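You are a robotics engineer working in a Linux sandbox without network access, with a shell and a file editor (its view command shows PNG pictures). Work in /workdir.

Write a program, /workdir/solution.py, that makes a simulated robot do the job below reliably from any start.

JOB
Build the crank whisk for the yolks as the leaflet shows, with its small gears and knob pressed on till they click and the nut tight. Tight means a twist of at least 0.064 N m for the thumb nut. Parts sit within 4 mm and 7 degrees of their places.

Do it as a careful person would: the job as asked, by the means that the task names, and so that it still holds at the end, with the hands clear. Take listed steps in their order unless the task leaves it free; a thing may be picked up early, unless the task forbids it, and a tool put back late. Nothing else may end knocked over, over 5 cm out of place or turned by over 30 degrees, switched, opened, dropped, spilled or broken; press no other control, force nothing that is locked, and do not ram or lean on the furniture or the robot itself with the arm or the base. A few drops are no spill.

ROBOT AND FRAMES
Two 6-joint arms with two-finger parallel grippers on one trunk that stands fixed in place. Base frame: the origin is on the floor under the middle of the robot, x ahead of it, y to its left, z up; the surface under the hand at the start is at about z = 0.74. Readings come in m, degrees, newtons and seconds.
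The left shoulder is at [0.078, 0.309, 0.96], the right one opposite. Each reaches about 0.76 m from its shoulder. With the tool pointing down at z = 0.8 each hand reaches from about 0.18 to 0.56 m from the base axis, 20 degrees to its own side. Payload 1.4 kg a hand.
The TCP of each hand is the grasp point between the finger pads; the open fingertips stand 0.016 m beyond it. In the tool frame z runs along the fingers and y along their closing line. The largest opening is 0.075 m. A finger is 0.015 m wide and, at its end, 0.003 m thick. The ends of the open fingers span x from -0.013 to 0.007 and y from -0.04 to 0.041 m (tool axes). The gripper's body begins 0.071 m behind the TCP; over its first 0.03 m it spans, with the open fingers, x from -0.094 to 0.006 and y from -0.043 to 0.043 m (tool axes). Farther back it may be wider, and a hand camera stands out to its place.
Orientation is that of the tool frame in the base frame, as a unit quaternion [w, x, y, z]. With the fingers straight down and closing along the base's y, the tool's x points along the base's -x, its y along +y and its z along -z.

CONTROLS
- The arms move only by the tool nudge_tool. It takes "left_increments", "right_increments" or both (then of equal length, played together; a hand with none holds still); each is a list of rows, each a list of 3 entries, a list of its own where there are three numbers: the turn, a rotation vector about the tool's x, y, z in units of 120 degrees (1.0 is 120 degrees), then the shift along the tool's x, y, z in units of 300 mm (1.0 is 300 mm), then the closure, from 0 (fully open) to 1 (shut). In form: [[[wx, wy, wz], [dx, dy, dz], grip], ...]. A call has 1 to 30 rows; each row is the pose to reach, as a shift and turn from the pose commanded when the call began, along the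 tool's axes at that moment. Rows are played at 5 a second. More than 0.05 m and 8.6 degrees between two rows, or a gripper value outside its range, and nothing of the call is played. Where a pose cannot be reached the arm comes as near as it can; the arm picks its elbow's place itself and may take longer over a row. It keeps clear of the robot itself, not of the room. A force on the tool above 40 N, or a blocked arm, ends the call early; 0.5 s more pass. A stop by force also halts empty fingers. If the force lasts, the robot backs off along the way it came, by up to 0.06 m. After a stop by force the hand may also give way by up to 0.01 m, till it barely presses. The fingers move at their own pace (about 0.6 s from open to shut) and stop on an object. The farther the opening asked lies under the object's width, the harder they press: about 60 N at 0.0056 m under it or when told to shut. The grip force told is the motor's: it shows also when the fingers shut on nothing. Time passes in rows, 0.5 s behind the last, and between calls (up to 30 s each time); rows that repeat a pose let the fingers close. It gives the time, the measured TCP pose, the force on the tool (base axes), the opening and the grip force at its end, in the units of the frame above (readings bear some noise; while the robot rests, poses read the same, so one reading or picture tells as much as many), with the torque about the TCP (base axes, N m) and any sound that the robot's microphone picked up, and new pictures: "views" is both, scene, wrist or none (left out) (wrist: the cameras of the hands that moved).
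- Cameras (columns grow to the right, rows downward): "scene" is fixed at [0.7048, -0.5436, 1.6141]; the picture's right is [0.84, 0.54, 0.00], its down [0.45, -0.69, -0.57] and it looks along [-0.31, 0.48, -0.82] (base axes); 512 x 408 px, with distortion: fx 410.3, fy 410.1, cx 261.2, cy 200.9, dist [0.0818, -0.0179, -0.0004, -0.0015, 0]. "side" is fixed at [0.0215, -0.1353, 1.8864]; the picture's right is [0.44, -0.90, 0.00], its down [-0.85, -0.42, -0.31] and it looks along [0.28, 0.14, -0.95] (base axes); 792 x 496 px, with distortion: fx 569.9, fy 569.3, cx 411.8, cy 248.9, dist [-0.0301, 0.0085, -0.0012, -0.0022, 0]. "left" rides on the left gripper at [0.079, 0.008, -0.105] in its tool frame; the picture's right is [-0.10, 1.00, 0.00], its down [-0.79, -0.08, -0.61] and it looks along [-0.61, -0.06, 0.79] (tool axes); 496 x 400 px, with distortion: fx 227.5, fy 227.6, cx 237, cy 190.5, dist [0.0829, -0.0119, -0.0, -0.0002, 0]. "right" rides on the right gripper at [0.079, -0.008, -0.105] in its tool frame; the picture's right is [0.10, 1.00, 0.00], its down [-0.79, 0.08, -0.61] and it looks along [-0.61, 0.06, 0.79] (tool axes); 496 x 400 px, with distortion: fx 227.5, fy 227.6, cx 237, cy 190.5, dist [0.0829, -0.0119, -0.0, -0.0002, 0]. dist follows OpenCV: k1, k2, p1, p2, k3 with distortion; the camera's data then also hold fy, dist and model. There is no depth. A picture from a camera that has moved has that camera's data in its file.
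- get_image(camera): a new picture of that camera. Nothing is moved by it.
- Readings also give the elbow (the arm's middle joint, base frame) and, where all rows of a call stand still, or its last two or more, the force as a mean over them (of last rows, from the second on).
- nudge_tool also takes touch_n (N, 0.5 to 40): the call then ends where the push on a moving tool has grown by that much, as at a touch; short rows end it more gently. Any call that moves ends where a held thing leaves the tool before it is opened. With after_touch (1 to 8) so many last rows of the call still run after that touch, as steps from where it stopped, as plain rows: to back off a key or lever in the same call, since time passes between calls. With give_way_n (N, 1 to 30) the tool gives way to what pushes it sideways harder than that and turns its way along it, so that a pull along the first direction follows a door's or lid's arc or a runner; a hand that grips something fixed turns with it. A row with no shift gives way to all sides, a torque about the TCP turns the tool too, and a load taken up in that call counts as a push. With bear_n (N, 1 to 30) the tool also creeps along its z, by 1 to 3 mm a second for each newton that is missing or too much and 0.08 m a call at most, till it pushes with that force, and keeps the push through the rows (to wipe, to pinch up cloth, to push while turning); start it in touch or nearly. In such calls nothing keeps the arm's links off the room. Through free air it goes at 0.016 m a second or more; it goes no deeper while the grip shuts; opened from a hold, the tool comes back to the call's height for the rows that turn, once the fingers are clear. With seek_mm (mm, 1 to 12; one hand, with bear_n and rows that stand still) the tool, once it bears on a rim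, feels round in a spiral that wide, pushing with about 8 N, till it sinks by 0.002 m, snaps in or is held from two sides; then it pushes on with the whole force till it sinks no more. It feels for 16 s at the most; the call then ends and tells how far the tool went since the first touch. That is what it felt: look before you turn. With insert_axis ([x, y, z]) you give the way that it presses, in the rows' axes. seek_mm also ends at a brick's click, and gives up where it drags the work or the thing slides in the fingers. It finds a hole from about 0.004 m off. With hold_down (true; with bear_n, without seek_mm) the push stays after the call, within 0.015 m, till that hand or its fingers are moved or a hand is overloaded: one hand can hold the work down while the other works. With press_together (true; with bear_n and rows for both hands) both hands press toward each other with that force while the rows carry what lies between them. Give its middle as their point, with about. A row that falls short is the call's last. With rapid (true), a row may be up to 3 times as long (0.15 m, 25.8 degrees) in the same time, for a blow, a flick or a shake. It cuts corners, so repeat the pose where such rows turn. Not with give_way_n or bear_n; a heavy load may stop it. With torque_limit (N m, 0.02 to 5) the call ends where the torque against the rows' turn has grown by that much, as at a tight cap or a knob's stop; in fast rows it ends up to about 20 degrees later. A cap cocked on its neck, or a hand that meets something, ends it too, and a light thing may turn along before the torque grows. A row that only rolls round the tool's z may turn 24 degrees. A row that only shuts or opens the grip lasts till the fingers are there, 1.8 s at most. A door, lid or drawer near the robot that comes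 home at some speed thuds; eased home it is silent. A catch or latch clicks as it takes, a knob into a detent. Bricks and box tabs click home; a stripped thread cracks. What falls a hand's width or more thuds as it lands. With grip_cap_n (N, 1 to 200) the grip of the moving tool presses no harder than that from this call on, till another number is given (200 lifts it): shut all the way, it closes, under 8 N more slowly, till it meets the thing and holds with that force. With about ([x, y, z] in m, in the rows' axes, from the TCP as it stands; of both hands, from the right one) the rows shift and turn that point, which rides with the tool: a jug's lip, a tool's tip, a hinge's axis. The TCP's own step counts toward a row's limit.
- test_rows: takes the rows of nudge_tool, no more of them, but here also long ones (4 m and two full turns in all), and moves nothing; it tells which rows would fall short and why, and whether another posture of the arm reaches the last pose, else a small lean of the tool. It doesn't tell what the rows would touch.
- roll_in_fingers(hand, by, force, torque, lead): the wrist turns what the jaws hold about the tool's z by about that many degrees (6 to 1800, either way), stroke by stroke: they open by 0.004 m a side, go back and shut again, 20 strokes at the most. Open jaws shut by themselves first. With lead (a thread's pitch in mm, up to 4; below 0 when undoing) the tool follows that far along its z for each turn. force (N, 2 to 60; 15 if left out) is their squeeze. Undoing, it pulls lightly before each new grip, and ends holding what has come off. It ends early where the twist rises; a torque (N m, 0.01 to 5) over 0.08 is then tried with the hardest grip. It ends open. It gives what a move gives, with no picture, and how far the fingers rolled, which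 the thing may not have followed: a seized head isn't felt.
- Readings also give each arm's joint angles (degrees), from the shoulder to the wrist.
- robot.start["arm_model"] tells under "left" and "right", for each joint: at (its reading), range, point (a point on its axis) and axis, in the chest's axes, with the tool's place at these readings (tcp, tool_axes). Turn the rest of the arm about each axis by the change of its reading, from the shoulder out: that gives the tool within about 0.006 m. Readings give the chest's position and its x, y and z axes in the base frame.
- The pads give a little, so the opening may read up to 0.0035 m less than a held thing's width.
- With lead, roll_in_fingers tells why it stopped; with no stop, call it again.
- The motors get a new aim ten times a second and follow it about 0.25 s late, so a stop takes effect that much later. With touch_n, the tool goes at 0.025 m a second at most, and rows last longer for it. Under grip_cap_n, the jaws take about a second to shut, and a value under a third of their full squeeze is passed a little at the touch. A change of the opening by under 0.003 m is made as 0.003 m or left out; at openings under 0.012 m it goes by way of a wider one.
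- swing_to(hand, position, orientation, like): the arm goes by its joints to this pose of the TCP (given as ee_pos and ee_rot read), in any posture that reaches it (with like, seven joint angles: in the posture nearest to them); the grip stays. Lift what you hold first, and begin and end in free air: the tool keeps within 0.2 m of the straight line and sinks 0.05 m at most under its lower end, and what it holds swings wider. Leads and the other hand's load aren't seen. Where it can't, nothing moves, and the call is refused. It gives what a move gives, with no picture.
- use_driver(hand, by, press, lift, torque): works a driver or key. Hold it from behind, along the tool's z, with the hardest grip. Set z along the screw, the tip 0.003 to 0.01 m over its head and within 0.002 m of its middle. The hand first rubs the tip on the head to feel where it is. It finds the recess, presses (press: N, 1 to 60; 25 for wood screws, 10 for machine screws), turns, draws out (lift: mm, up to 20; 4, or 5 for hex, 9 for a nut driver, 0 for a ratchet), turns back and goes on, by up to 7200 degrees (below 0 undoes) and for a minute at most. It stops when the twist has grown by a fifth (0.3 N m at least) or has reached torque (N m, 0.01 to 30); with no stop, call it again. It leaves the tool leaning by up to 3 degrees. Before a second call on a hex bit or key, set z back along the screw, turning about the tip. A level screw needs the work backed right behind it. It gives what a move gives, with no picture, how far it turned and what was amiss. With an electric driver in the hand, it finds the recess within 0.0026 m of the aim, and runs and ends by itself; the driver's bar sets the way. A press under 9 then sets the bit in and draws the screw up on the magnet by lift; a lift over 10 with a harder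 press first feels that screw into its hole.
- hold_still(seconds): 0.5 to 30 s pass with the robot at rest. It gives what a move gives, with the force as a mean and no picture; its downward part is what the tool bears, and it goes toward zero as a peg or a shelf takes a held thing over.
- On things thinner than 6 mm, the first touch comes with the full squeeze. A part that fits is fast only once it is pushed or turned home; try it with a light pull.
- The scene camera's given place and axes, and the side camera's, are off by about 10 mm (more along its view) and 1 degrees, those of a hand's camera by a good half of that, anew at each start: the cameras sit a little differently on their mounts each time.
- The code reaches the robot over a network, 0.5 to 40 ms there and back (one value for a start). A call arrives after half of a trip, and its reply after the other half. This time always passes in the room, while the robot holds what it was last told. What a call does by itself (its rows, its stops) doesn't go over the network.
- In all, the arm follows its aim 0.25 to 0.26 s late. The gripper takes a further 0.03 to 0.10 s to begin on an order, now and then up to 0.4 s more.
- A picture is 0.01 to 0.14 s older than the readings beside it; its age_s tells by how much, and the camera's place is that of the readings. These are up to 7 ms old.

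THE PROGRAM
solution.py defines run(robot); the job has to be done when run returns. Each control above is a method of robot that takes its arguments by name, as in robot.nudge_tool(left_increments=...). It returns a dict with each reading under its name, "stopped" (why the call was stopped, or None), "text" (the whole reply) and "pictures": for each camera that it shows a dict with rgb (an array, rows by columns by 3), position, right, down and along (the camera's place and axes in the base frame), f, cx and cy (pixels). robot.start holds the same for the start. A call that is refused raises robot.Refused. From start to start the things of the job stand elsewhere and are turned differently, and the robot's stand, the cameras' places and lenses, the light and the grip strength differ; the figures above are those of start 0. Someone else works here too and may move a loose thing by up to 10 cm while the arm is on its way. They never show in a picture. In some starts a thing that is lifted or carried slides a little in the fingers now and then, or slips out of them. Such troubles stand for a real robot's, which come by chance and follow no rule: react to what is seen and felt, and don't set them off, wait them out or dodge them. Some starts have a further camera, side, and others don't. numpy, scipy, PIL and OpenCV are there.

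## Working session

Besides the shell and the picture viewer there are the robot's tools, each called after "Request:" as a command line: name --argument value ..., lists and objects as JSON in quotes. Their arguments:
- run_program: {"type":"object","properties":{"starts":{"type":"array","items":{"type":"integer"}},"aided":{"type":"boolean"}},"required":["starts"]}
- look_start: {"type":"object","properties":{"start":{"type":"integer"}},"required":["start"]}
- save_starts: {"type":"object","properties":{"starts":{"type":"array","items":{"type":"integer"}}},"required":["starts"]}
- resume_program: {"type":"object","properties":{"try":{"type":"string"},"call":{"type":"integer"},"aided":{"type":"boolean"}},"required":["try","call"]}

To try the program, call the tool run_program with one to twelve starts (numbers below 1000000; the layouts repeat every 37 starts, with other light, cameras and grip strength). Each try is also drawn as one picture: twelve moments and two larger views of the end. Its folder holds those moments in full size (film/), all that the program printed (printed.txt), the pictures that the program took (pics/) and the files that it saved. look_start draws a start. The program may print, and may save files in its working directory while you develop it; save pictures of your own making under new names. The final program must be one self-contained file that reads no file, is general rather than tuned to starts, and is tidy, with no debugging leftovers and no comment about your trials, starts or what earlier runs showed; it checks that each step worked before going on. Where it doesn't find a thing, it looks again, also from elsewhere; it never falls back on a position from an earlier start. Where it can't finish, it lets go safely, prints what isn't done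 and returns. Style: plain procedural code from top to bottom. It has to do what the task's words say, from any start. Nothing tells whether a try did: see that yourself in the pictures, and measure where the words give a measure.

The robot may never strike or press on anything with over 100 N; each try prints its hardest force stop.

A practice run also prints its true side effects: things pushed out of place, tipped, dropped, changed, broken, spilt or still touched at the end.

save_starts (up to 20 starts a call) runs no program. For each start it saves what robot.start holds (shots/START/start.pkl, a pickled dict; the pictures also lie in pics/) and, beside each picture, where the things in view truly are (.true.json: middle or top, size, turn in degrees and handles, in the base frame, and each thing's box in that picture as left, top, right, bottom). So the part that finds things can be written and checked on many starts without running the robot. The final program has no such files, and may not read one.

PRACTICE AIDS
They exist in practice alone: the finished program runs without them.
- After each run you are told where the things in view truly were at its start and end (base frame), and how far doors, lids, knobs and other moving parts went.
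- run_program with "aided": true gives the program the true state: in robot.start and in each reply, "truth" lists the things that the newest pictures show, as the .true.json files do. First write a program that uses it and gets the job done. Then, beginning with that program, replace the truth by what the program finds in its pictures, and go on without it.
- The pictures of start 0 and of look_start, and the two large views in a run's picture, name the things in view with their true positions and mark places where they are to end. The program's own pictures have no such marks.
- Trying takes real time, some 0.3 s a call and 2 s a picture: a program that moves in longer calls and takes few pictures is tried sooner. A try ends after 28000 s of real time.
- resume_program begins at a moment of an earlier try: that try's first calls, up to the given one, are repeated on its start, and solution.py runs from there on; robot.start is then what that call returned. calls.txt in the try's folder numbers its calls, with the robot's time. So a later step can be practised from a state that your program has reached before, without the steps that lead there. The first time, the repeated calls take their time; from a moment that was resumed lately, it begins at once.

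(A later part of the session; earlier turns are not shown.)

```bash
cd /workdir && ls && wc -l src/*.py && cat src/zdev.py && cat build.sh final.sh
```

```text
B
L
__pycache__
ba0.py
ba1.py
ba2.py
ba3.py
build.sh
dev.py
dims.py
e.py
ed.py
ev.py
final.sh
kin0.py
lint.py
meas.py
mont.py
nutlog.py
p1.py
pics
pl.py
runs
shots
solution.py
src
start0
survey_design.py
t.py
t100.py
t2.py
t3.py
t4.py
t5.py
t6.py
t90.py
t91.py
t92.py
t93.py
t94.py
t95.py
t96.py
t97.py
t98.py
t99.py
tmp
tr.py
   374 src/a_arm.py
   223 src/b_calib.py
    40 src/base.py
   256 src/c_fit.py
   103 src/d_parts.py
   200 src/e_space.py
    22 src/exp10.py
    23 src/exp11.py
    11 src/exp12.py
    19 src/exp13.py
     3 src/exp14.py
    16 src/exp15.py
    49 src/exp2.py
    53 src/exp3.py
    54 src/exp4.py
    13 src/exp5.py
     3 src/exp6.py
    33 src/exp7.py
    44 src/exp8.py
    22 src/exp9.py
    30 src/exp_cal.py
    13 src/exp_move.py
   338 src/f_find.py
   196 src/g_look.py
   264 src/h_grip.py
   269 src/i_carry.py
   284 src/j_seat.py
   183 src/k_fit.py
   150 src/l_nut.py
   194 src/m_job.py
    77 src/zdev.py
  3559 total


# ---- dev helpers
import pickle, time, json, os, glob, traceback
np.set_printoptions(precision=2, suppress=True, linewidth=200, legacy='1.25')
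DEV = dict(calls=0, n=0, t0=time.time())
STD = ['time_s', 'chest position', 'chest axes'] + [h + '_' + k for h in SIDE for k in ('ee_pos', 'ee_rot', 'force', 'wrist_torque', 'finger_gap', 'finger_force', 'joint angles', 'elbow', 'mean force')]
class Counted:
    def __init__(s, r): s.r = r; s.start = r.start; s.Refused = r.Refused
    def __getattr__(s, k):
        f = getattr(s.r, k)
        def g(**a):
            DEV['calls'] += 1; r = f(**a); DEV['time'] = r.get('time_s', 0)
            if 'truth' in r: DEV['truth'] = r['truth']
            odd = [l for l in r['text'].split('\n') if l.split(':')[0] not in STD and 'joints allow' not in l and 'stops so far' not in l]
            if odd and k not in ('get_image', 'test_rows'): note('  >', k[:5], ' | '.join(odd)[:400])
            return r
        return g
def note(*a):
    with open('log.txt', 'a') as f: print(f"[{DEV['calls']} {time.process_time():.0f}s]", *[round(float(x), 3) if isinstance(x, (float, np.floating)) else x for x in a], file=f)
def slim(V): return [{k: x for k, x in v.items() if k not in ('features', 'matches', 'fields', 'clear')} for v in V]
def keep_survey(V, misfit):
    note('survey', len(V), misfit); tr = WORLD['robot'].start.get('truth')
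    if tr is None: return
    for t in WORLD['robot'].get_image(camera='scene')['truth']:
        if not any(u['name'] == t['name'] and np.linalg.norm(np.subtract(u['centre'], t['centre'])) < .01 for u in tr): tr.append(t)
    pickle.dump((slim(V), tr, {h: (ARMS[h]['errors'], ARMS[h]['mount']) for h in SIDE}), open('survey.pkl', 'wb'))
def checkpoint(tag):
    W = {k: v for k, v in WORLD.items() if k not in ('robot', 'reply', 'trees')}
    pickle.dump((W, ARMS, DEV.get('time')), open(f"ck_{DEV['calls']}.pkl", 'wb')); note('CHECKPOINT', tag)
def restore(robot):
    """After resume_program: load the checkpoint named in /workdir/ck.txt (try call)."""
    if robot.start.get('time_s', 9) < 5: return False
    run, call = open('/workdir/ck.txt').read().split()
    W, A, T = pickle.load(open(f'/workdir/runs/{run}/ck_{call}.pkl', 'rb'))
    G = {h: ARMS[h]['given'] for h in SIDE}; WORLD.update(W); ARMS.update(A); [t.setdefault('level', TABLE) for t in W['things'] if t.get('built')]; [(a.setdefault('barred', False), a.setdefault('trail', [a['q']]), a.setdefault('given', G[h])) for h, a in A.items()]; DEV['calls'] = int(call); note('restored', run, call); return True
def virt(v, P, size, px=300, gamma=.75):
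    eye = v['camera'][:3, 3]; d = unit(P - eye); r = unit(np.cross(d, UP)); dn = np.cross(d, r); a = (np.arange(px) - px / 2 + .5) * size / px
    uv = project(v, P + a[None, :, None] * r + a[:, None, None] * dn).astype(np.float32)
    im = cv2.remap(v['rgb'], uv, None, cv2.INTER_CUBIC); im = (255 * (im / 255) ** gamma).astype(np.uint8)
    def to(Q):
        X = np.asarray(Q) - eye; X = X / (X @ d)[..., None] * np.linalg.norm(P - eye); return np.stack([X @ r, X @ dn], -1) * px / size + px / 2 - .5
    return im, to
def snap(tag, views, items, centre=None, size=None):
    """Save the views, with the edges of (kind, pose) items drawn in, and the data."""
    DEV['n'] += 1; name = f"s{DEV['calls']:04d}_{tag.replace(' ', '')}"; ims = []
    centre = spot_of(*items[0]) if centre is None else centre; size = size or max(.07, 1.3 * np.ptp(SKINS[items[0][0]], axis=0).max())
    for v in views:
        im, to = virt(v, centre, size); raw = im.copy()
        for (kind, pose), col in zip(items, [(255, 0, 255), (255, 255, 0), (0, 255, 0)]):
            P, _ = part_edges(SHAPES[kind], pose, v, [(SHAPES[k], M) for k, M in items if M is not pose]); P = P[sample(v['clear'], project(v, P)) > .99]
            for p in to(P): cv2.circle(im, tuple(int(c) for c in np.round(p * 8)), 6, col, -1, cv2.LINE_AA, 3)
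        cv2.putText(im, name[1:] + ' ' + v['hand'][0], (3, 12), 0, .4, (255, 255, 0)); ims += [raw, im]
    cv2.imwrite(name + '.jpg', np.concatenate(ims, 1)[..., ::-1])
    V = [dict({k: x for k, x in v.items() if k != 'fields'}, clear=v['clear'].astype(np.uint8), rgb=cv2.imencode('.png', v['rgb'])[1]) for v in views]
    import gzip; pickle.dump((V, items, WORLD['things'], WORLD['table'], DEV.get('truth')), gzip.open(name + '.pgz', 'wb', 1))
def weigh(hand, last):
    arm = ARMS[hand]; kind = arm['held']['kind']; u = load_lead(hand, last) / HANDLING[kind]['mass'] / FRICTION
    d = (last - arm['q'] + arm['sag'] + load_lead(hand, last)) / FRICTION
    with open('mass.txt', 'a') as f: print(DEV['calls'], kind, round(u @ d / (u @ u), 3), round(1 / np.linalg.norm(u), 3), np.degrees(last - arm['q']), np.degrees(arm['sag']), file=f)
def nut_truth(always=False):
    if not (DEV.get('nut') or always): return ''
    return [(t['name'][:7], t['yaw']) for t in WORLD['robot'].get_image(camera='scene').get('truth', []) if t['name'][:7] in ('thumb n', 'crank a', 'beating', 'gear li', 'gear co')]
def judge():
    """Truth of the finished whisk in the lid's frame."""
    tr = []
    for cam in ('scene', 'left', 'right'):
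        for t in WORLD['robot'].get_image(camera=cam).get('truth', []):
            if not any(u['name'] == t['name'] and u['centre'] == t['centre'] for u in tr): tr.append(t)
    B = [t for t in tr if t['name'] == 'beating bowl']
    if not B: return
    M = inverse(frame(yaw_turn(B[0]['yaw']), np.array(B[0]['centre']) - (0, 0, .044)))
    note('JUDGE', *[(t['name'].split()[-1][:5], *(1000 * place(M, t['centre'])).round().astype(int).tolist(), int(wrap(t['yaw'] - B[0]['yaw'])), t['tilt']) for t in tr if 'board' not in t['name'] and 'leaf' not in t['name'] and t is not B[0]])
DEV['nut'] = os.path.exists('/workdir/nut.txt')
_survey = survey
def survey():
    if not restore(WORLD['robot']): _survey(); checkpoint('survey')
#!/bin/bash
# build.sh [extra files]: concatenates src/[a-y]_*.py and the extras into solution.py
cd /workdir; cat src/[a-y]_*.py "$@" > solution.py; python3 -m py_compile solution.py && wc -l solution.py
#!/bin/bash
# final.sh: builds the self-contained solution.py without dev lines
cd /workdir; cat src/[a-y]_*.py | grep -v '#dev$' > solution.py; python3 -m py_compile solution.py && wc -l solution.py; python3 -m pyflakes solution.py 2>/dev/null; grep -n 'note(\|snap(\|checkpoint(\|DEV\|traceback' solution.py
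```

```bash
cd /workdir && cat src/m_job.py src/k_fit.py
```

```text
# The leaflet's steps: each part, the part that bears it, and its seat on that one.
STEPS = [("beater", "bowl", in_mm(*at, 7)) for at in SOCKETS] + [("lid", "bowl", in_mm(0, 0, 78))] \
    + [("small gear", "lid", in_mm(*at, 15.5)) for at in SOCKETS] \
    + [("drive gear", "lid", in_mm(*POST, 15)), ("cover", "lid", in_mm(0, 0, 15)),
       ("crank", "lid", in_mm(*POST, 51.5, CRANK_TURN)), ("nut", "lid", in_mm(*POST, 73.5)),
       ("knob", "crank", in_mm(58.1, 0, 3.3))]
CLICKING = ("small gear", "knob")


def stand_bowl():
    """Find the bowl, and move it if it is not in a good place for the work. Beaters that stand in it ride along."""
    for _ in range(6):
        bowl = loose("bowl")
        views = inspect(bowl)
        if views:
            plan = plan_bowl(bowl) if not bowl.get("shifts") and WORLD["failures"] < 5 else None
            if plan is None:
                bowl.update(level=level_at(bowl["pose"][None, :3, 3])[0], askew=False)
                for beater in built("beater"):
                    beater.update(pose=bowl["pose"] @ beater["seat"], level=bowl["level"] + beater["seat"][2, 3])
                if np.ptp(level_at(bowl["pose"][:3, 3] + shift_grid(0.058, 0.004))) > 0:
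                    raise Lost("the bowl stands on a board's edge")
                return
            hand, grasp, pose = plan
            if room_for(bowl, pose):
                pick(hand, bowl, grasp, views)
                put(hand, pose)
                bowl["shifts"] = 1
    raise Trouble("the bowl is not to be seen")


def give_up_place():
    """Count the bowl as loose again if it is still open and has got too far away to turn the nut in. True if so."""
    bowl = built("bowl")[0]
    post = place(bowl["pose"], np.r_[POST, 0] / 1000)
    if built("lid") or min(reach_of(hand, post) for hand in SIDE) < 0.445:
        return False
    for beater in built("beater"):
        beater["pose"] = shifted(beater["pose"], -UP)
    del bowl["level"]
    bowl["shifts"] = 0
    return True


def seen_seated(thing, base, seat):
    """Whether close pictures show a part right in its seat; it is looked at from new sides while they don't.
    A part that does not show there at all counts as missing again."""
    seen = False
    for _ in range(3):
        if sight_part(thing, base):
            seen = True
            if (np.abs(seat_error(thing, base, seat)) < (3.5, 3, 7, 6)).all():
                return True
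    if not seen:
        forget(thing)
        raise Trouble(f"the {thing['kind']} is gone from its seat")
    return False


def place_part(kind, base, seat):
    """Bring a part into its seat and let it go there."""
    held = [hand for hand in SIDE if ARMS[hand]["held"] is not None]
    if kind == "knob" and not held:
        square("crank", [(0.045, 0, -0.007), (0.035, 0, -0.007)], 0.0075, 10)
    hand = held[0] if held else fetch(kind, base["pose"] @ seat)
    thing = ARMS[hand]["held"]
    line_up(hand, base, seat)
    checkpoint("over " + kind)  #dev
    WORLD["clicked"] = False
    for spread in (0.002, 0.0035):
        aim(hand, base, seat)
        if insert(hand, base, seat, spread) < 3:
            break
    else:
        raise Trouble(f"the {kind} does not go into its seat")
    upright = angle_between(tool(hand)[:3, 2], -UP) < 38
    if kind in CLICKING and not click_home(hand, ARMS[hand]["hold"][:3, 3], 36 if upright else 8):
        raise Trouble(f"the {kind} has missed its seat")
    let_go(hand)
    thing.update(level=base["level"] + seat[2, 3], seat=seat)
    lift(hand, 0.04)


def seated(kind, seat):
    """The part that is in a seat, or None."""
    return next((thing for thing in built(kind) if np.array_equal(thing["seat"], seat)), None)


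def fit_part(kind, bearer, seat):
    """One step of the leaflet: place a part unless it is there already, press it home if it is to click, and check it."""
    if not built("bowl"):
        stand_bowl()
    base = built(bearer)[0]
    WORLD["step"] = kind, base, seat
    if seated(kind, seat) is None:
        place_part(kind, base, seat)
    thing = seated(kind, seat)
    home = seen_seated(thing, base, seat)
    for _ in range(2):
        if kind in CLICKING and not WORLD["clicked"]:
            tamp(thing)
            home = seen_seated(thing, base, seat)
    note("check", kind, home, seat_error(thing, base, seat))  #dev
    if not home or (kind in CLICKING and not WORLD["clicked"]):
        WORLD["undone"].append(f"the {kind} may not be home")


def back_off(hand):
    """Lift a hand clear of what it may touch. If it has lost a part, returns its kind and where that was."""
    arm, loss = ARMS[hand], None
    play_rows(hand, [arm["aim"]], [arm["grip"]])
    thing = arm["held"]
    if thing is not None and not still_held(hand):
        loss = thing["kind"], spot_of(thing["kind"], tool(hand) @ arm["hold"])
        let_go(hand)
        forget(thing)
    if posture_room(hand, arm["q"][None], other=False)[0] < 0.02:
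        lift(hand, 0.05)
    return loss


def askew():
    return any(bowl["askew"] for bowl in built("bowl"))


def recover(trouble):
    """Get the hands free and clear after a step has gone wrong, look for what was lost, and stand the whisk level."""
    losses = [back_off(hand) for hand in SIDE]
    if isinstance(trouble, Lost) and (find_whisk() < 0.02 or not give_up_place()) and not built("nut") and not askew():
        return
    for hand in SIDE:
        if ARMS[hand]["held"] is not None:
            put_aside(hand)
    for loss in filter(None, losses):
        seek(*loss)
    if "place" in WORLD:
        recheck(WORLD.pop("place"), 0.03, age=60)
    if askew():
        push_level()


def attempt(step, *arguments):
    """Do a step, recovering and trying again where it goes wrong. False if it cannot be done."""
    trouble = None
    for WORLD["failures"] in range(12):
        try:
            if trouble is not None:
                print(f"At {WORLD['reply']['time_s']:.0f} s, trying again: {trouble}")
                recover(trouble)
            step(*arguments)
            return True
        except Exception as error:
            trouble = error
            note("TROUBLE", error, [l.split(", in ")[-1] for l in traceback.format_exc().split("\n") if "File" in l])  #dev
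            if not isinstance(error, Trouble): note("CRASH", traceback.format_exc())  #dev
    WORLD["undone"].append(str(trouble))
    return False


def finish():
    """Leave both hands empty and clear of the work."""
    for hand in ("left", "right", "left"):
        for set_free in (put_aside, put_aside, put_here):
            try:
                back_off(hand)
                if ARMS[hand]["held"] is not None:
                    set_free(hand)
                park(hand)
                break
            except Exception as error:
                WORLD["undone"].append(str(error))


def run(robot):
    robot = Counted(robot)  #dev
    begin(robot)
    steps = list(STEPS)
    if attempt(survey):
        steps = steps[max(len(built()) - 1, 0):]  #dev
        while steps and (steps[0][0] != "knob" or attempt(screw_down)) and attempt(fit_part, *steps[0]):
            steps = [step for step in STEPS if seated(step[0], step[2]) is None]
            checkpoint("before " + (steps[0][0] if steps else "end"))  #dev
    if steps:
        WORLD["undone"].append("not fitted: " + ", ".join(step[0] for step in steps))
    else:
        attempt(square, "crank", [(0.0581, 0, 0.026)], 0.0124, 3)
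        attempt(square, "cover", [(0, 0.025, 0.025)], 0.017, 3.5)
        attempt(square, "lid", [(-0.118, 0, 0.014), (-0.1, 0, 0.014)], 0.0107, 2)
    finish()
    for line in WORLD["undone"]:
        print("Not done:", line)
    judge()  #dev


def push_lead(hand, q, point, force):
    """How far the motors must aim beyond a posture to push down at a point with some force."""
    return -force * jacobian(hand, q, point)[2] / STIFFNESS


def press(hand, poses, point, force):
    """Pass some tool poses while the push at a point of the tool goes over to a new force."""
    arm = ARMS[hand]
    postures = joints_for(hand, np.array(poses))
    aims = np.array([q + arm["sag"] + load_lead(hand, q) + push_lead(hand, q, place(pose, point), force)
                     for q, pose in zip(postures, poses)])
    ramp = np.linspace(arm["aim"], aims[0], max(3, row_count(hand, arm["aim"], aims[0], 0.012)) + 1)[1:]
    return play_rows(hand, np.r_[ramp, aims], [arm["grip"]] * (len(ramp) + len(aims)))


def sink(hand, goal, height, rest):
    """Lower the tool in short steps from a height over a pose, till it is at rest or sticks. Returns its height."""
    target = height
    while height > rest + 0.002 and target > max(height - 0.008, rest - 0.005):
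        target -= 0.004
        if move(hand, shifted(goal, UP * target), 0.002, free=False)["stopped"]:
            raise Trouble(f"the {hand} hand was stopped: {WORLD['reply']['stopped']}")
        height = tool(hand)[2, 3] - goal[2, 3]
    note("  sink", 1000 * target, 1000 * height, 1000 * (tool(hand) - goal)[:2, 3])  #dev
    return height


def insert(hand, base, seat, spread):
    """Lower the held part into its seat. Where it meets the rim, it is tried round about, spread far off;
    where it jams, it is rocked. Returns how many mm it stays too high."""
    arm, goal = ARMS[hand], seat_goal(hand, base, seat)
    spec, foot = HANDLING[arm["held"]["kind"]], arm["hold"][:3, 3]
    entry, rest = spec["entry"] / 1000, spec["rest"] / 1000
    height = sink(hand, goal, entry + 0.004, rest)
    for angle in (0, 120, 240, 60, 180, 300):
        if height < entry - 0.003:
            break
        aside = shifted(goal, yaw_turn(angle) @ (spread, 0, 0))
        settle(hand, shifted(aside, UP * (height + 0.003)), 0.001)
        height = sink(hand, aside, height + 0.003, max(rest, entry - 0.008))
        if height < entry - 0.003:
            goal = aside
            height = sink(hand, goal, height, rest)
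    for force in (3, 4, 6):
        if height > rest + 0.002:
            ring = [shifted(goal, yaw_turn(angle) @ (0.001 * force, 0, height)) for angle in range(0, 720, 60)]
            press(hand, ring + [shifted(goal, UP * height)] * 2, foot, force)
            height = sink(hand, goal, tool(hand)[2, 3] - goal[2, 3], rest)
    press(hand, [shifted(goal, UP * max(min(height, rest + 0.01), rest))], foot, 3)
    press(hand, [shifted(goal, UP * (tool(hand) - goal)[2, 3])], foot, 0.5)
    sight_seat(hand, base, 1)
    note("insert", "error", seat_error(arm["held"], base, seat))  #dev
    return seat_error(arm["held"], base, seat)[1] - spec["rest"]


def click_home(hand, point, most=36):
    """Push down ever harder at a point of the tool, up to some force, till a click is heard.
    False if the push meets nothing."""
    here, borne = tool(hand), True
    if arms_apart(hand, ARMS[hand]["q"]) < 0.07:
        park(OTHER[hand])
    for force in (8, 13, 17, 21, 25, 29, 33, 36):
        if force > most or WORLD["clicked"] or press(hand, [here] * 2, point, force)["stopped"] or ARMS[hand]["barred"]:
            break
        note("  press", force, 1000 * (tool(hand) - here)[:3, 3])  #dev
        borne = force > 8 or (tool(hand) - here)[2, 3] > -0.008
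        if not borne or np.linalg.norm((tool(hand) - here)[:2, 3]) > 0.012:
            break
    press(hand, [here], point, 0)
    return borne


def tip_poses(point, leans=(0, 10, 20, 35), rolls=(0,)):
    """Tool poses, more or less upright, with the tips of the shut fingers at a point."""
    turns = np.array([tool_turn(yaw, lean, roll) for lean in leans for roll in rolls for yaw in range(0, 360, 15)])
    return frame(turns, point - turns @ TIP)


def handiest(goals, *but):
    """The hand and the index of the tool pose that is best reached with shut fingers, the more upright the better."""
    costs = np.array([pose_costs(hand, goals, 0.0, 0.03, obstacles(*but)) for hand in SIDE]) + 40 * (1 + goals[:, 2, 2])
    if np.isinf(costs).all():
        raise Trouble("no finger can reach the place to push")
    hand, index = np.unravel_index(costs.argmin(), costs.shape)
    return list(SIDE)[hand], index


def tamp(thing):
    """Press a part home from above, with the tips of shut fingers."""
    goals = tip_poses(place(thing["pose"], UP * SKINS[thing["kind"]][:, 2].max()))
    hand, best = handiest(goals, thing)
    set_grip(hand, 1.0)
    go_to(hand, shifted(goals[best], UP * 0.03))
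    settle(hand, shifted(goals[best], UP * 0.005))
    lower(hand, goals[best], (0, -0.002), 0.002)
    click_home(hand, TIP)
    lift(hand, 0.04)


def push_level():
    """Push the whisk from a board's edge onto level ground, with shut fingers low on the bowl's wall."""
    bowl, balls = built("bowl")[0], hand_balls(0.0)
    foot, cells = bowl["pose"][:3, 3], even_cells(0.076)
    cells = cells[np.abs(cells[:, 2] - bowl["level"]) < 0.001]
    room = clutter(*built()).query(cells[:, :2])[0]
    cost = (np.linalg.norm(cells - foot, axis=1) + 2 * np.maximum(0.085 - room, 0)
            + np.maximum(np.minimum(reach_of("left", cells), reach_of("right", cells)) - 0.41, 0)
            + 0.01 * WORLD["failures"] * WORLD["random"].random(len(cells)))
    shift = (cells[cost.argmin()] - foot) * (1, 1, 0)
    way = unit(shift)
    touches = tip_poses(np.r_[(foot - 0.064 * way)[:2], TABLE + 0.036], (-40, -25, 0, 25), (-35, 0, 35))
    ends = shifted(touches, shift + 0.012 * way)
    free = hand_room(shifted(touches, -0.007 * way), balls, obstacles()) > 0.001
    free &= hand_room(ends, balls, obstacles(*built())) > 0.003
    begins, ends = shifted(touches[free], -0.025 * way), ends[free]
    hand, best = handiest(begins)
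    note("push level", hand, 1000 * shift, free.sum(), begins[best][:3, 2])  #dev
    set_grip(hand, 1.0)
    go_to(hand, shifted(begins[best], UP * 0.03))
    if lower(hand, begins[best], (0.015, 0)):
        move(hand, ends[best], 0.003, free=False)
        move(hand, shifted(tool(hand), -0.025 * way), 0.004, free=False)
        move_whisk(bowl, frame(yaw_turn(heading(bowl["pose"][:2, 0])), cells[cost.argmin()]))
    lift(hand, 0.05)
    find_whisk()
    if bowl["askew"]:
        raise Trouble("the whisk stands on a board's edge")


def twist_of(kind):
    """How many degrees the crank or the cover stands turned on the lid, or the lid on the bowl, from the way it belongs."""
    bowl, lid, crank, cover = (built(name)[0] for name in ("bowl", "lid", "crank", "cover"))
    views = close_views(lid, 45)
    if sight_base(lid, views) < 0.4 or kind == "crank" and min(sight_crank(views), sight_crank(views)) < 0.6:
        raise Lost("the whisk is not where it was")
    if kind == "crank":
        note("crank twist", heading((inverse(lid["pose"]) @ crank["pose"])[:2, 0]) - CRANK_TURN, nut_truth(True))  #dev
        snap("crank twist", views, [("crank", crank["pose"]), ("lid", lid["pose"])])  #dev
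        return wrap(heading((inverse(lid["pose"]) @ crank["pose"])[:2, 0]) - CRANK_TURN)
    thing, views = (cover, views) if kind == "cover" else (bowl, close_views(bowl, 15))
    covers = covers_near(thing["pose"][:3, 3], thing)
    for _ in range(2):
        thing["pose"] = track_pose(SHAPES[thing["kind"]], thing["pose"], views, [1.5, 1.5, 0.4, 0.02, 0.02, 6], covers)
    twist = heading((inverse(lid["pose"]) @ thing["pose"])[:2, 0])
    note(kind, "twist", twist if kind == "cover" else -twist, shown(thing["kind"], thing["pose"], views, covers), nut_truth(True))  #dev
    snap("twist", views, [(thing["kind"], thing["pose"]), ("lid", lid["pose"])])  #dev
    return twist if kind == "cover" else -twist


def square(kind, levers, half_width, tolerance):
    """Push the crank, the cover or the lid back where it has crept round, with shut fingers. levers are places on it,
    just under the top of a handle of some half width."""
    bowl, thing, balls = built("bowl")[0], built(kind)[0], hand_balls(0.0)
    reach, short, meant = np.linalg.norm(levers[0][:2]), 0.0, None
    for _ in range(14):
        twist = twist_of(kind)
        if abs(twist) < tolerance:
            return
        if meant == 0:
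            short, tolerance = (short + twist if short * twist >= 0 else 0.0), min(tolerance + 0.8, max(tolerance, 6))
        meant = twist - np.clip(twist, -22, 22)
        squared = thing["pose"] @ frame(yaw_turn(meant - twist))
        way = np.sign(twist) * squared[:3, :3] @ unit(np.cross(levers[0], UP))
        ends = np.concatenate([tip_poses(place(squared, lever)) for lever in levers])
        for M in ends:
            centres = place(M, balls[:, :3]) - place(M, TIP)
            M[:3, 3] -= way * (half_width + (centres @ way + balls[:, 3])[centres[:, 2] < 0.0105].max())
        ends = ends[hand_room(ends, balls, obstacles(thing, *built("knob"))) > 0.001]
        begins = shifted(ends, -way * (0.008 + 1.05 * reach * np.radians(abs(twist - meant))))
        hand, best = handiest(begins)
        set_grip(hand, 1.0)
        go_to(hand, shifted(begins[best], UP * 0.03))
        if lower(hand, begins[best], (0.015, 0)):
            move(hand, shifted(ends[best], way * min(0.001 + reach * np.radians(abs(short)), 0.008)), 0.001, free=False)
            note("  push", hand, 1000 * (tool(hand) - ends[best])[:3, 3] @ way, short)  #dev
            move(hand, between(ends[best], begins[best], 0.5), 0.002, free=False)
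            unmoved = bowl["pose"]
            move_whisk(thing, squared)
            bowl["pose"] = unmoved
        lift(hand, 0.04)
    raise Trouble(f"the {kind} stands turned")
```

```bash
cd /workdir && cat src/h_grip.py
```

```text
# How each part is gripped and fitted, in kg, mm and degrees. width: between the pads; stretches: heights where the
# pads may touch; lean: how far the fingers may point off its axis; round: whether its turn is of no matter;
# tip: how far it may lean when let go and still come to rest as meant; rise: from how high over its seat it is
# lowered; entry: the height where it begins to fit closely; rest: the height where it stays till pressed or turned.
HANDLING = {
    "bowl": dict(mass=0.44, width=5.5, stretches=[(72, 89)], lean=36, round=False, tip=0, rise=40, entry=0, rest=0),
    "beater": dict(mass=0.02, width=5.3, stretches=[(72, 97), (2, 18)], lean=126, round=True, tip=0, rise=92, entry=19, rest=0),
    "lid": dict(mass=0.16, width=9.6, stretches=[(30, 68)], lean=72, round=False, tip=0, rise=45, entry=25, rest=0),
    "small gear": dict(mass=0.005, width=23, stretches=[(0.5, 10)], lean=168, round=True, tip=40, rise=30, entry=10, rest=0.5),
    "drive gear": dict(mass=0.04, width=20.5, stretches=[(11, 36)], lean=96, round=True, tip=36, rise=80, entry=64, rest=0),
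    "cover": dict(mass=0.06, width=34, stretches=[(22, 35)], lean=72, round=False, tip=0, rise=76, entry=18, rest=0),
    "crank": dict(mass=0.03, width=30, stretches=[(0.5, 15.5)], lean=174, round=False, tip=0, rise=42, entry=16, rest=0),
    "nut": dict(mass=0.01, width=24.6, stretches=[(3, 14.9)], lean=168, round=True, tip=40, rise=25, entry=6.5, rest=0),
    "knob": dict(mass=0.01, width=24.6, stretches=[(21, 33)], lean=168, round=True, tip=0, rise=36, entry=17, rest=1),
}
HOVER = 0.045
TIP = np.array([0.0005, 0, 0.016])
NUT_FOOT = np.array([-0.001, 0, 0.0213])
NUT_PUSH, NUT_TWIST = 8.0, 0.13
THREAD, PITCH = 2160, 0.001
CRANK_TURN = -55


def opening(kind):
    """How wide the fingers open to take a part or to let it go."""
    return {"bowl": 0.03, "beater": 0.02}.get(kind, HANDLING[kind]["width"] / 1000 + 0.012)


def grasp_table(kind):
    """Tool poses in a part's frame, by way of holding and by turn round the part, with their costs."""
    spec = HANDLING[kind]
    if "grasps" in spec:
        return spec["grasps"]
    poses, costs = [], []
    for low, high in spec["stretches"]:
        line = np.arange(low, high, 0.5)[:, None] * UP / 1000
        for lean in range(-spec["lean"], spec["lean"] + 1, 6):
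            R = tool_turn(0, lean)
            for station in np.linspace(low + 1, high - 1, 4):
                for depth in (3, 6, 10):
                    M = frame(R, (station * UP - R @ (-depth / 6, 0, 15.3 - depth)) / 1000)
                    x, _, z = 1000 * place(inverse(M), line).T
                    contact = 0.5 * ((z < 14.5) & (z > -10) & (x < 5.3) & (x > np.maximum(0.94 * z - 17.8, -12))).sum()
                    by_wires = kind == "beater" and 60 < station < 75
                    if contact >= 4:
                        poses.append(M)
                        costs.append(8 / min(contact, 14) + (lean / 60) ** 2 + 3 / depth * abs(R[0, 2]) + 2 * by_wires)
    if kind == "bowl":
        poses = frame(turn([-0.142, 0, 0]), (0, 0.0558, 0)) @ poses
    axis = np.r_[POST if kind in ("lid", "cover") else (0, 0), 0] / 1000
    poses = frame(turn(np.radians(np.arange(0, 360, 10))[:, None] * UP), axis) @ np.array(poses)[:, None]
    tried, rooms = poses[:, :1] if spec["round"] or kind == "bowl" else poses, []
    for balls in (hand_balls(opening(kind)), hand_balls(spec["width"] / 1000 + 0.005)):
        centres = balls[:, :3] @ np.swapaxes(tried[..., :3, :3], -1, -2) + tried[..., None, :3, 3]
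        rooms.append(1000 * (cKDTree(SKINS[kind]).query(centres, distance_upper_bound=0.04)[0] - balls[:, 3]).min(-1))
    costs = np.array(costs)[:, None] + np.where(np.min(rooms, 0) > 1, 1.5 / np.clip(rooms[0], 1, 5), np.inf) + np.zeros(36)
    usable = np.isfinite(costs).any(1)
    spec["grasps"] = poses[usable], costs[usable]
    return spec["grasps"]


def levelled(kind, pose):
    """A round part's pose, spun about its axis so that its y lies level."""
    if not HANDLING[kind]["round"] or abs(pose[2, 2]) > 0.999:
        return pose
    return pose @ frame(yaw_turn(heading(pose[2, :2])))


def pose_costs(hand, poses, gap, rise, tree):
    """What it costs to lower the tool by rise into each of some poses: the less room and reach to spare, the more.
    A pose that grazes something is a last resort."""
    costs = np.full(len(poses), np.inf)
    low, high = rough_joints(hand, poses), rough_joints(hand, shifted(poses, UP * rise))
    margin = np.minimum(joint_margin(low), joint_margin(high) + 1)
    good = np.flatnonzero(margin > 1.5)
    good = good[np.minimum(body_room(hand, low[good]), body_room(hand, high[good])) > 0]
    good = good[ball_room(*arm_balls(hand, low[good]), tree, 0.01) > 0.005]
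    room, balls = np.full(len(poses), 0.008), hand_balls(gap)
    for height in (0, 0.008, 0.02, 0.04):
        room[good] = np.minimum(room[good], hand_room(shifted(poses[good], UP * height), balls, tree, 0.008))
        good = good[room[good] > -0.001]
    margin, room = margin[good], 1000 * room[good]
    costs[good] = np.where(margin > 2.5, 6 / np.maximum(margin - 1.5, 1), 25 - 5 * margin)
    costs[good] += np.where(room > 0.4, 2.5 / np.maximum(room + 0.6, 1), 14 - 8 * room)
    return costs


def grasp_costs(hand, thing, pose, rise, partner=None):
    """The cost of each grasp of a thing at some pose; partner's costs tell which ways of holding are of use."""
    kind = thing["kind"]
    grasps, own = grasp_table(kind)
    poses, costs = levelled(kind, pose) @ grasps, np.full(own.shape, np.inf)
    wanted = np.isfinite(own) & (poses[..., 2, 2] < 0.05) & (np.abs(poses[..., 2, 1]) < 0.55)
    if partner is not None:
        wanted &= np.isfinite(partner.min(1, keepdims=True) if HANDLING[kind]["round"] else partner)
    if wanted.any():
        costs[wanted] = pose_costs(hand, poses[wanted], opening(kind), rise, obstacles(thing))
        costs[wanted] += 4 * poses[wanted][:, 2, 1] ** 2
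    return costs


def with_leeway(costs, steps):
    """Costs of turns round a part, raised where the turns some steps to either side are worse."""
    return sum(np.clip(np.roll(costs, step, -1), costs, costs + 8) for step in (-steps, 0, 0, steps)) / 4


def cheapest(kind, taking, leaving):
    """The cost and the index of the best grasp for taking a part at one place and leaving it at another."""
    if HANDLING[kind]["round"]:
        leaving = with_leeway(leaving, 1).min(1, keepdims=True)
    total = grasp_table(kind)[1] + taking + leaving
    return total.min(), np.unravel_index(total.argmin(), total.shape)


def clutter(*but):
    """A search tree, in plan, of all that stands on the table and the boards."""
    points = obstacles(*but).data
    return cKDTree(points[points[:, 2] > level_at(points, -0.001) + 0.003, :2])


def reach_of(hand, points):
    return np.linalg.norm((points - shoulder(hand))[..., :2], axis=-1)


def even_cells(radius, step=0.015):
    """Places on the table or on a board with level ground all round them."""
    cells = table_cells(step)
    cells = cells[on_table(cells, radius + 0.025)]
    levels = level_at(cells[:, None] + shift_grid(radius, radius / 4))
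    cells[:, 2] = levels[:, 0]
    return cells[np.ptp(levels, axis=1) == 0]


def tipping(thing, rest, yaws):
    """Poses from which a toppled part tips over into an upright rest when it is let go, with their extra costs."""
    kind, spot = thing["kind"], spot_of(thing["kind"], rest)
    if kind != "crank":
        return [(2 * share, set_down(kind, yaw_turn(yaw) @ turn([0, np.radians(share * HANDLING[kind]["tip"]), 0]), spot))
                for yaw in yaws for share in (0.5, 1)]
    if thing["pose"][2, 2] > -0.6:
        leans, drops = [(roll, 0, 0) for roll in (-45, -25, 25, 45)], [0]
    else:
        leans, drops = [(0, -pitch, 0) for pitch in (52, 60, 68)], [0.02, 0.04, 0.06, 0.08]
    return [(np.abs(lean).sum() / 20 + 40 * drop, shifted(set_down(kind, rest[:3, :3] @ turn(np.radians(lean)), spot), UP * drop))
            for lean in leans for drop in drops]


def resting_places(hand, then, thing, count, border=0.06):
    """A few free places for a thing, handy for one hand and then for the next, and some border away from the table's
    edges: its pose at rest in each, and the poses in which it may be let go there, with their extra costs."""
    kind, spec, random = thing["kind"], HANDLING[thing["kind"]], WORLD["random"]
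    radius = 0.068 if kind in ("lid", "cover") else 0.055 if kind in ("beater", "crank", "drive gear") else 0.035
    cells, tree = even_cells(radius), clutter(thing)
    room = tree.query(cells[:, :2])[0] - radius
    cost = (np.maximum(reach_of(hand, cells) - 0.45, 0) + 1.3 * np.maximum(reach_of(then, cells) - 0.42, 0)
            + 2 * np.maximum(0.32 - cells[:, 0], 0) + 2 * np.maximum(0.07 - room, 0) + 0.02 * random.random(len(cells)))
    cost += 0.1 * ~on_table(cells, border)
    cost[room < 0.005] = np.inf
    upright = KINDS[kind]["rests"][0] == 0
    toppled = upright and thing["pose"][2, 2] < 0.6
    for _ in range(count):
        if not np.isfinite(cost).any():
            return
        spot = cells[cost.argmin()]
        cost[np.linalg.norm(cells - spot, axis=1) < 0.07] = np.inf
        yaws = np.arange(0, 360, 72) + 72 * random.random()
        tilts = [t for t in KINDS[kind]["rests"] if 0 < t < 170 and (toppled or not upright)] + [0] * upright
        for tilt, R in [(tilt, R) for tilt in tilts for R in rest_turns(kind, tilt)]:
            for yaw in yaws[:1] if spec["round"] and not tilt else yaws:
                rest = set_down(kind, yaw_turn(yaw) @ R, spot)
                if tree.query(place(rest, SKINS[kind][::5])[:, :2])[0].min() > 0.012:
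                    yield rest, [(0, rest)] + (tipping(thing, rest, yaws) if toppled and not tilt else [])


def plan_grasp(thing, seat):
    """Choose a hand and a grasp to bring a thing to its seat, or first to a handier place, which is then given too."""
    kind, random = thing["kind"], WORLD["random"]
    grasps, rise = grasp_table(kind)[0], HANDLING[kind]["rise"] / 1000
    takes = {hand: grasp_costs(hand, thing, thing["pose"], HOVER) for hand in SIDE}
    seats = {hand: grasp_costs(hand, thing, seat, rise) for hand in SIDE}
    failures = WORLD["failures"]
    for hand in SIDE:
        takes[hand] += 0.5 * min(failures, 4) * (random.random((len(grasps), 1)) + random.random(36))
    options = [cheapest(kind, takes[hand], seats[hand]) + (hand, None) for hand in SIDE]
    direct = min(option[0] for option in options)  #dev
    hand, then = (min(SIDE, key=lambda h: (costs[h] + grasp_table(kind)[1]).min()) for costs in (takes, seats))
    for enough, count in ((7 + failures, 3), (22, 12)):
        if min(option[0] for option in options) < enough:
            break
        for rest, releases in resting_places(hand, then, thing, count):
            later = min(cheapest(kind, grasp_costs(h, thing, rest, HOVER, seats[h]), seats[h])[0] for h in SIDE)
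            for extra, release in releases:
                cost, index = cheapest(kind, takes[hand], grasp_costs(hand, thing, release, HOVER, takes[hand]))
                options.append((0.4 * cost + extra + min(later, 30) + 1 + 2 * thing.get("shifts", 0), index, hand, release))
    cost, index, hand, release = min(options, key=lambda option: option[0])
    if np.isinf(cost):
        raise Trouble(f"no way to take the {kind}")
    grasp = inverse(thing["pose"]) @ levelled(kind, thing["pose"]) @ grasps[index]
    note("plan", kind, hand, "direct", direct, "cost", cost, "lean", round(np.degrees(np.arctan2(grasps[index[0], 0, 0, 2], -grasps[index[0], 0, 2, 2]))), "take", takes[hand][index], "own", grasp_table(kind)[1][index], "stage" if release is not None else "")  #dev
    return hand, grasp, release


def whisk_places(bowl):
    """Places for the bowl in which both hands can work on it freely, the best first, and no two much alike."""
    cells, tree = even_cells(0.064), clutter(bowl)
    cells = cells[tree.query(cells[:, :2])[0] > 0.082]
    poses = np.array([bowl["pose"]] + [frame(yaw_turn(yaw), cell) for cell in cells for yaw in range(0, 360, 30)])
    posts = (poses @ np.r_[np.array(POST) / 1000, 0, 1])[:, :3]
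    handles = (poses @ (-0.115, 0, 0, 1))[:, :3]
    left, right = reach_of("left", posts), reach_of("right", posts)
    cost = (6 * np.maximum(np.minimum(left, right) - 0.41, 0) + 1.5 * np.maximum(right - 0.45, 0)
            + np.maximum(left - 0.47, 0) + 3 * np.maximum(0.33 - poses[:, 0, 3], 0)
            + 3 * np.maximum(0.12 - tree.query(poses[:, :2, 3])[0], 0) + np.maximum(0.1 - tree.query(handles[:, :2])[0], 0)
            + 0.15 * np.linalg.norm(poses[:, :3, 3] - bowl["pose"][:3, 3], axis=1) + 0.2 * (np.arange(len(poses)) > 0))
    for _ in range(min(25, len(poses))):
        best = cost.argmin()
        yield cost[best], poses[best]
        cost[(np.linalg.norm(handles - handles[best], axis=1) < 0.06)
             & (np.linalg.norm(posts - posts[best], axis=1) < 0.04)] += 0.1
        cost[best] = np.inf


def taking_cost(thing, others):
    """The cost of the best grasp of a loose part among some other things, 15 at the most."""
    things, WORLD["things"] = WORLD["things"], others
    cost = min((grasp_costs(hand, thing, thing["pose"], HOVER) + grasp_table(thing["kind"])[1]).min() for hand in SIDE)
    WORLD["things"] = things
    return min(cost, 15)


def hindrance(bowl, pose):
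    """How much harder the whisk, built in some pose, makes it to take the parts near it."""
    others, total = [thing for thing in WORLD["things"] if thing is not bowl], 0.0
    whisk = [dict(kind="bowl", pose=pose), dict(kind="lid", pose=shifted(pose, UP * 0.078))]
    for thing in others:
        if thing["kind"] in HANDLING and np.linalg.norm((thing["pose"] - pose)[:2, 3]) < 0.26:
            cost = taking_cost(thing, others + whisk[:1 if thing["kind"] in ("beater", "lid") else 2])
            if cost > 5:
                total += max(cost - max(taking_cost(thing, others), 5), 0)
    return total


def plan_bowl(bowl):
    """The hand, the grasp and the new pose for moving the bowl, or None if it may stay."""
    takes = {hand: grasp_costs(hand, bowl, bowl["pose"], HOVER) for hand in SIDE}
    best, plan = np.inf, None
    for cost, pose in whisk_places(bowl):
        if cost > best - 0.03:
            break
        option = None
        if not np.array_equal(pose, bowl["pose"]):
            effort, index, hand = min(cheapest("bowl", takes[h], grasp_costs(h, bowl, pose, HOVER, takes[h])) + (h,)
                                      for h in SIDE)
            if effort > 6:
                continue
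            option = hand, grasp_table("bowl")[0][index], pose
        base = cost  #dev
        cost += 0.05 * hindrance(bowl, pose)
        note("  place", base, cost, pose[:2, 3], heading(pose[:2, 0]))  #dev
        if cost < best:
            best, plan = cost, option
    return plan
```

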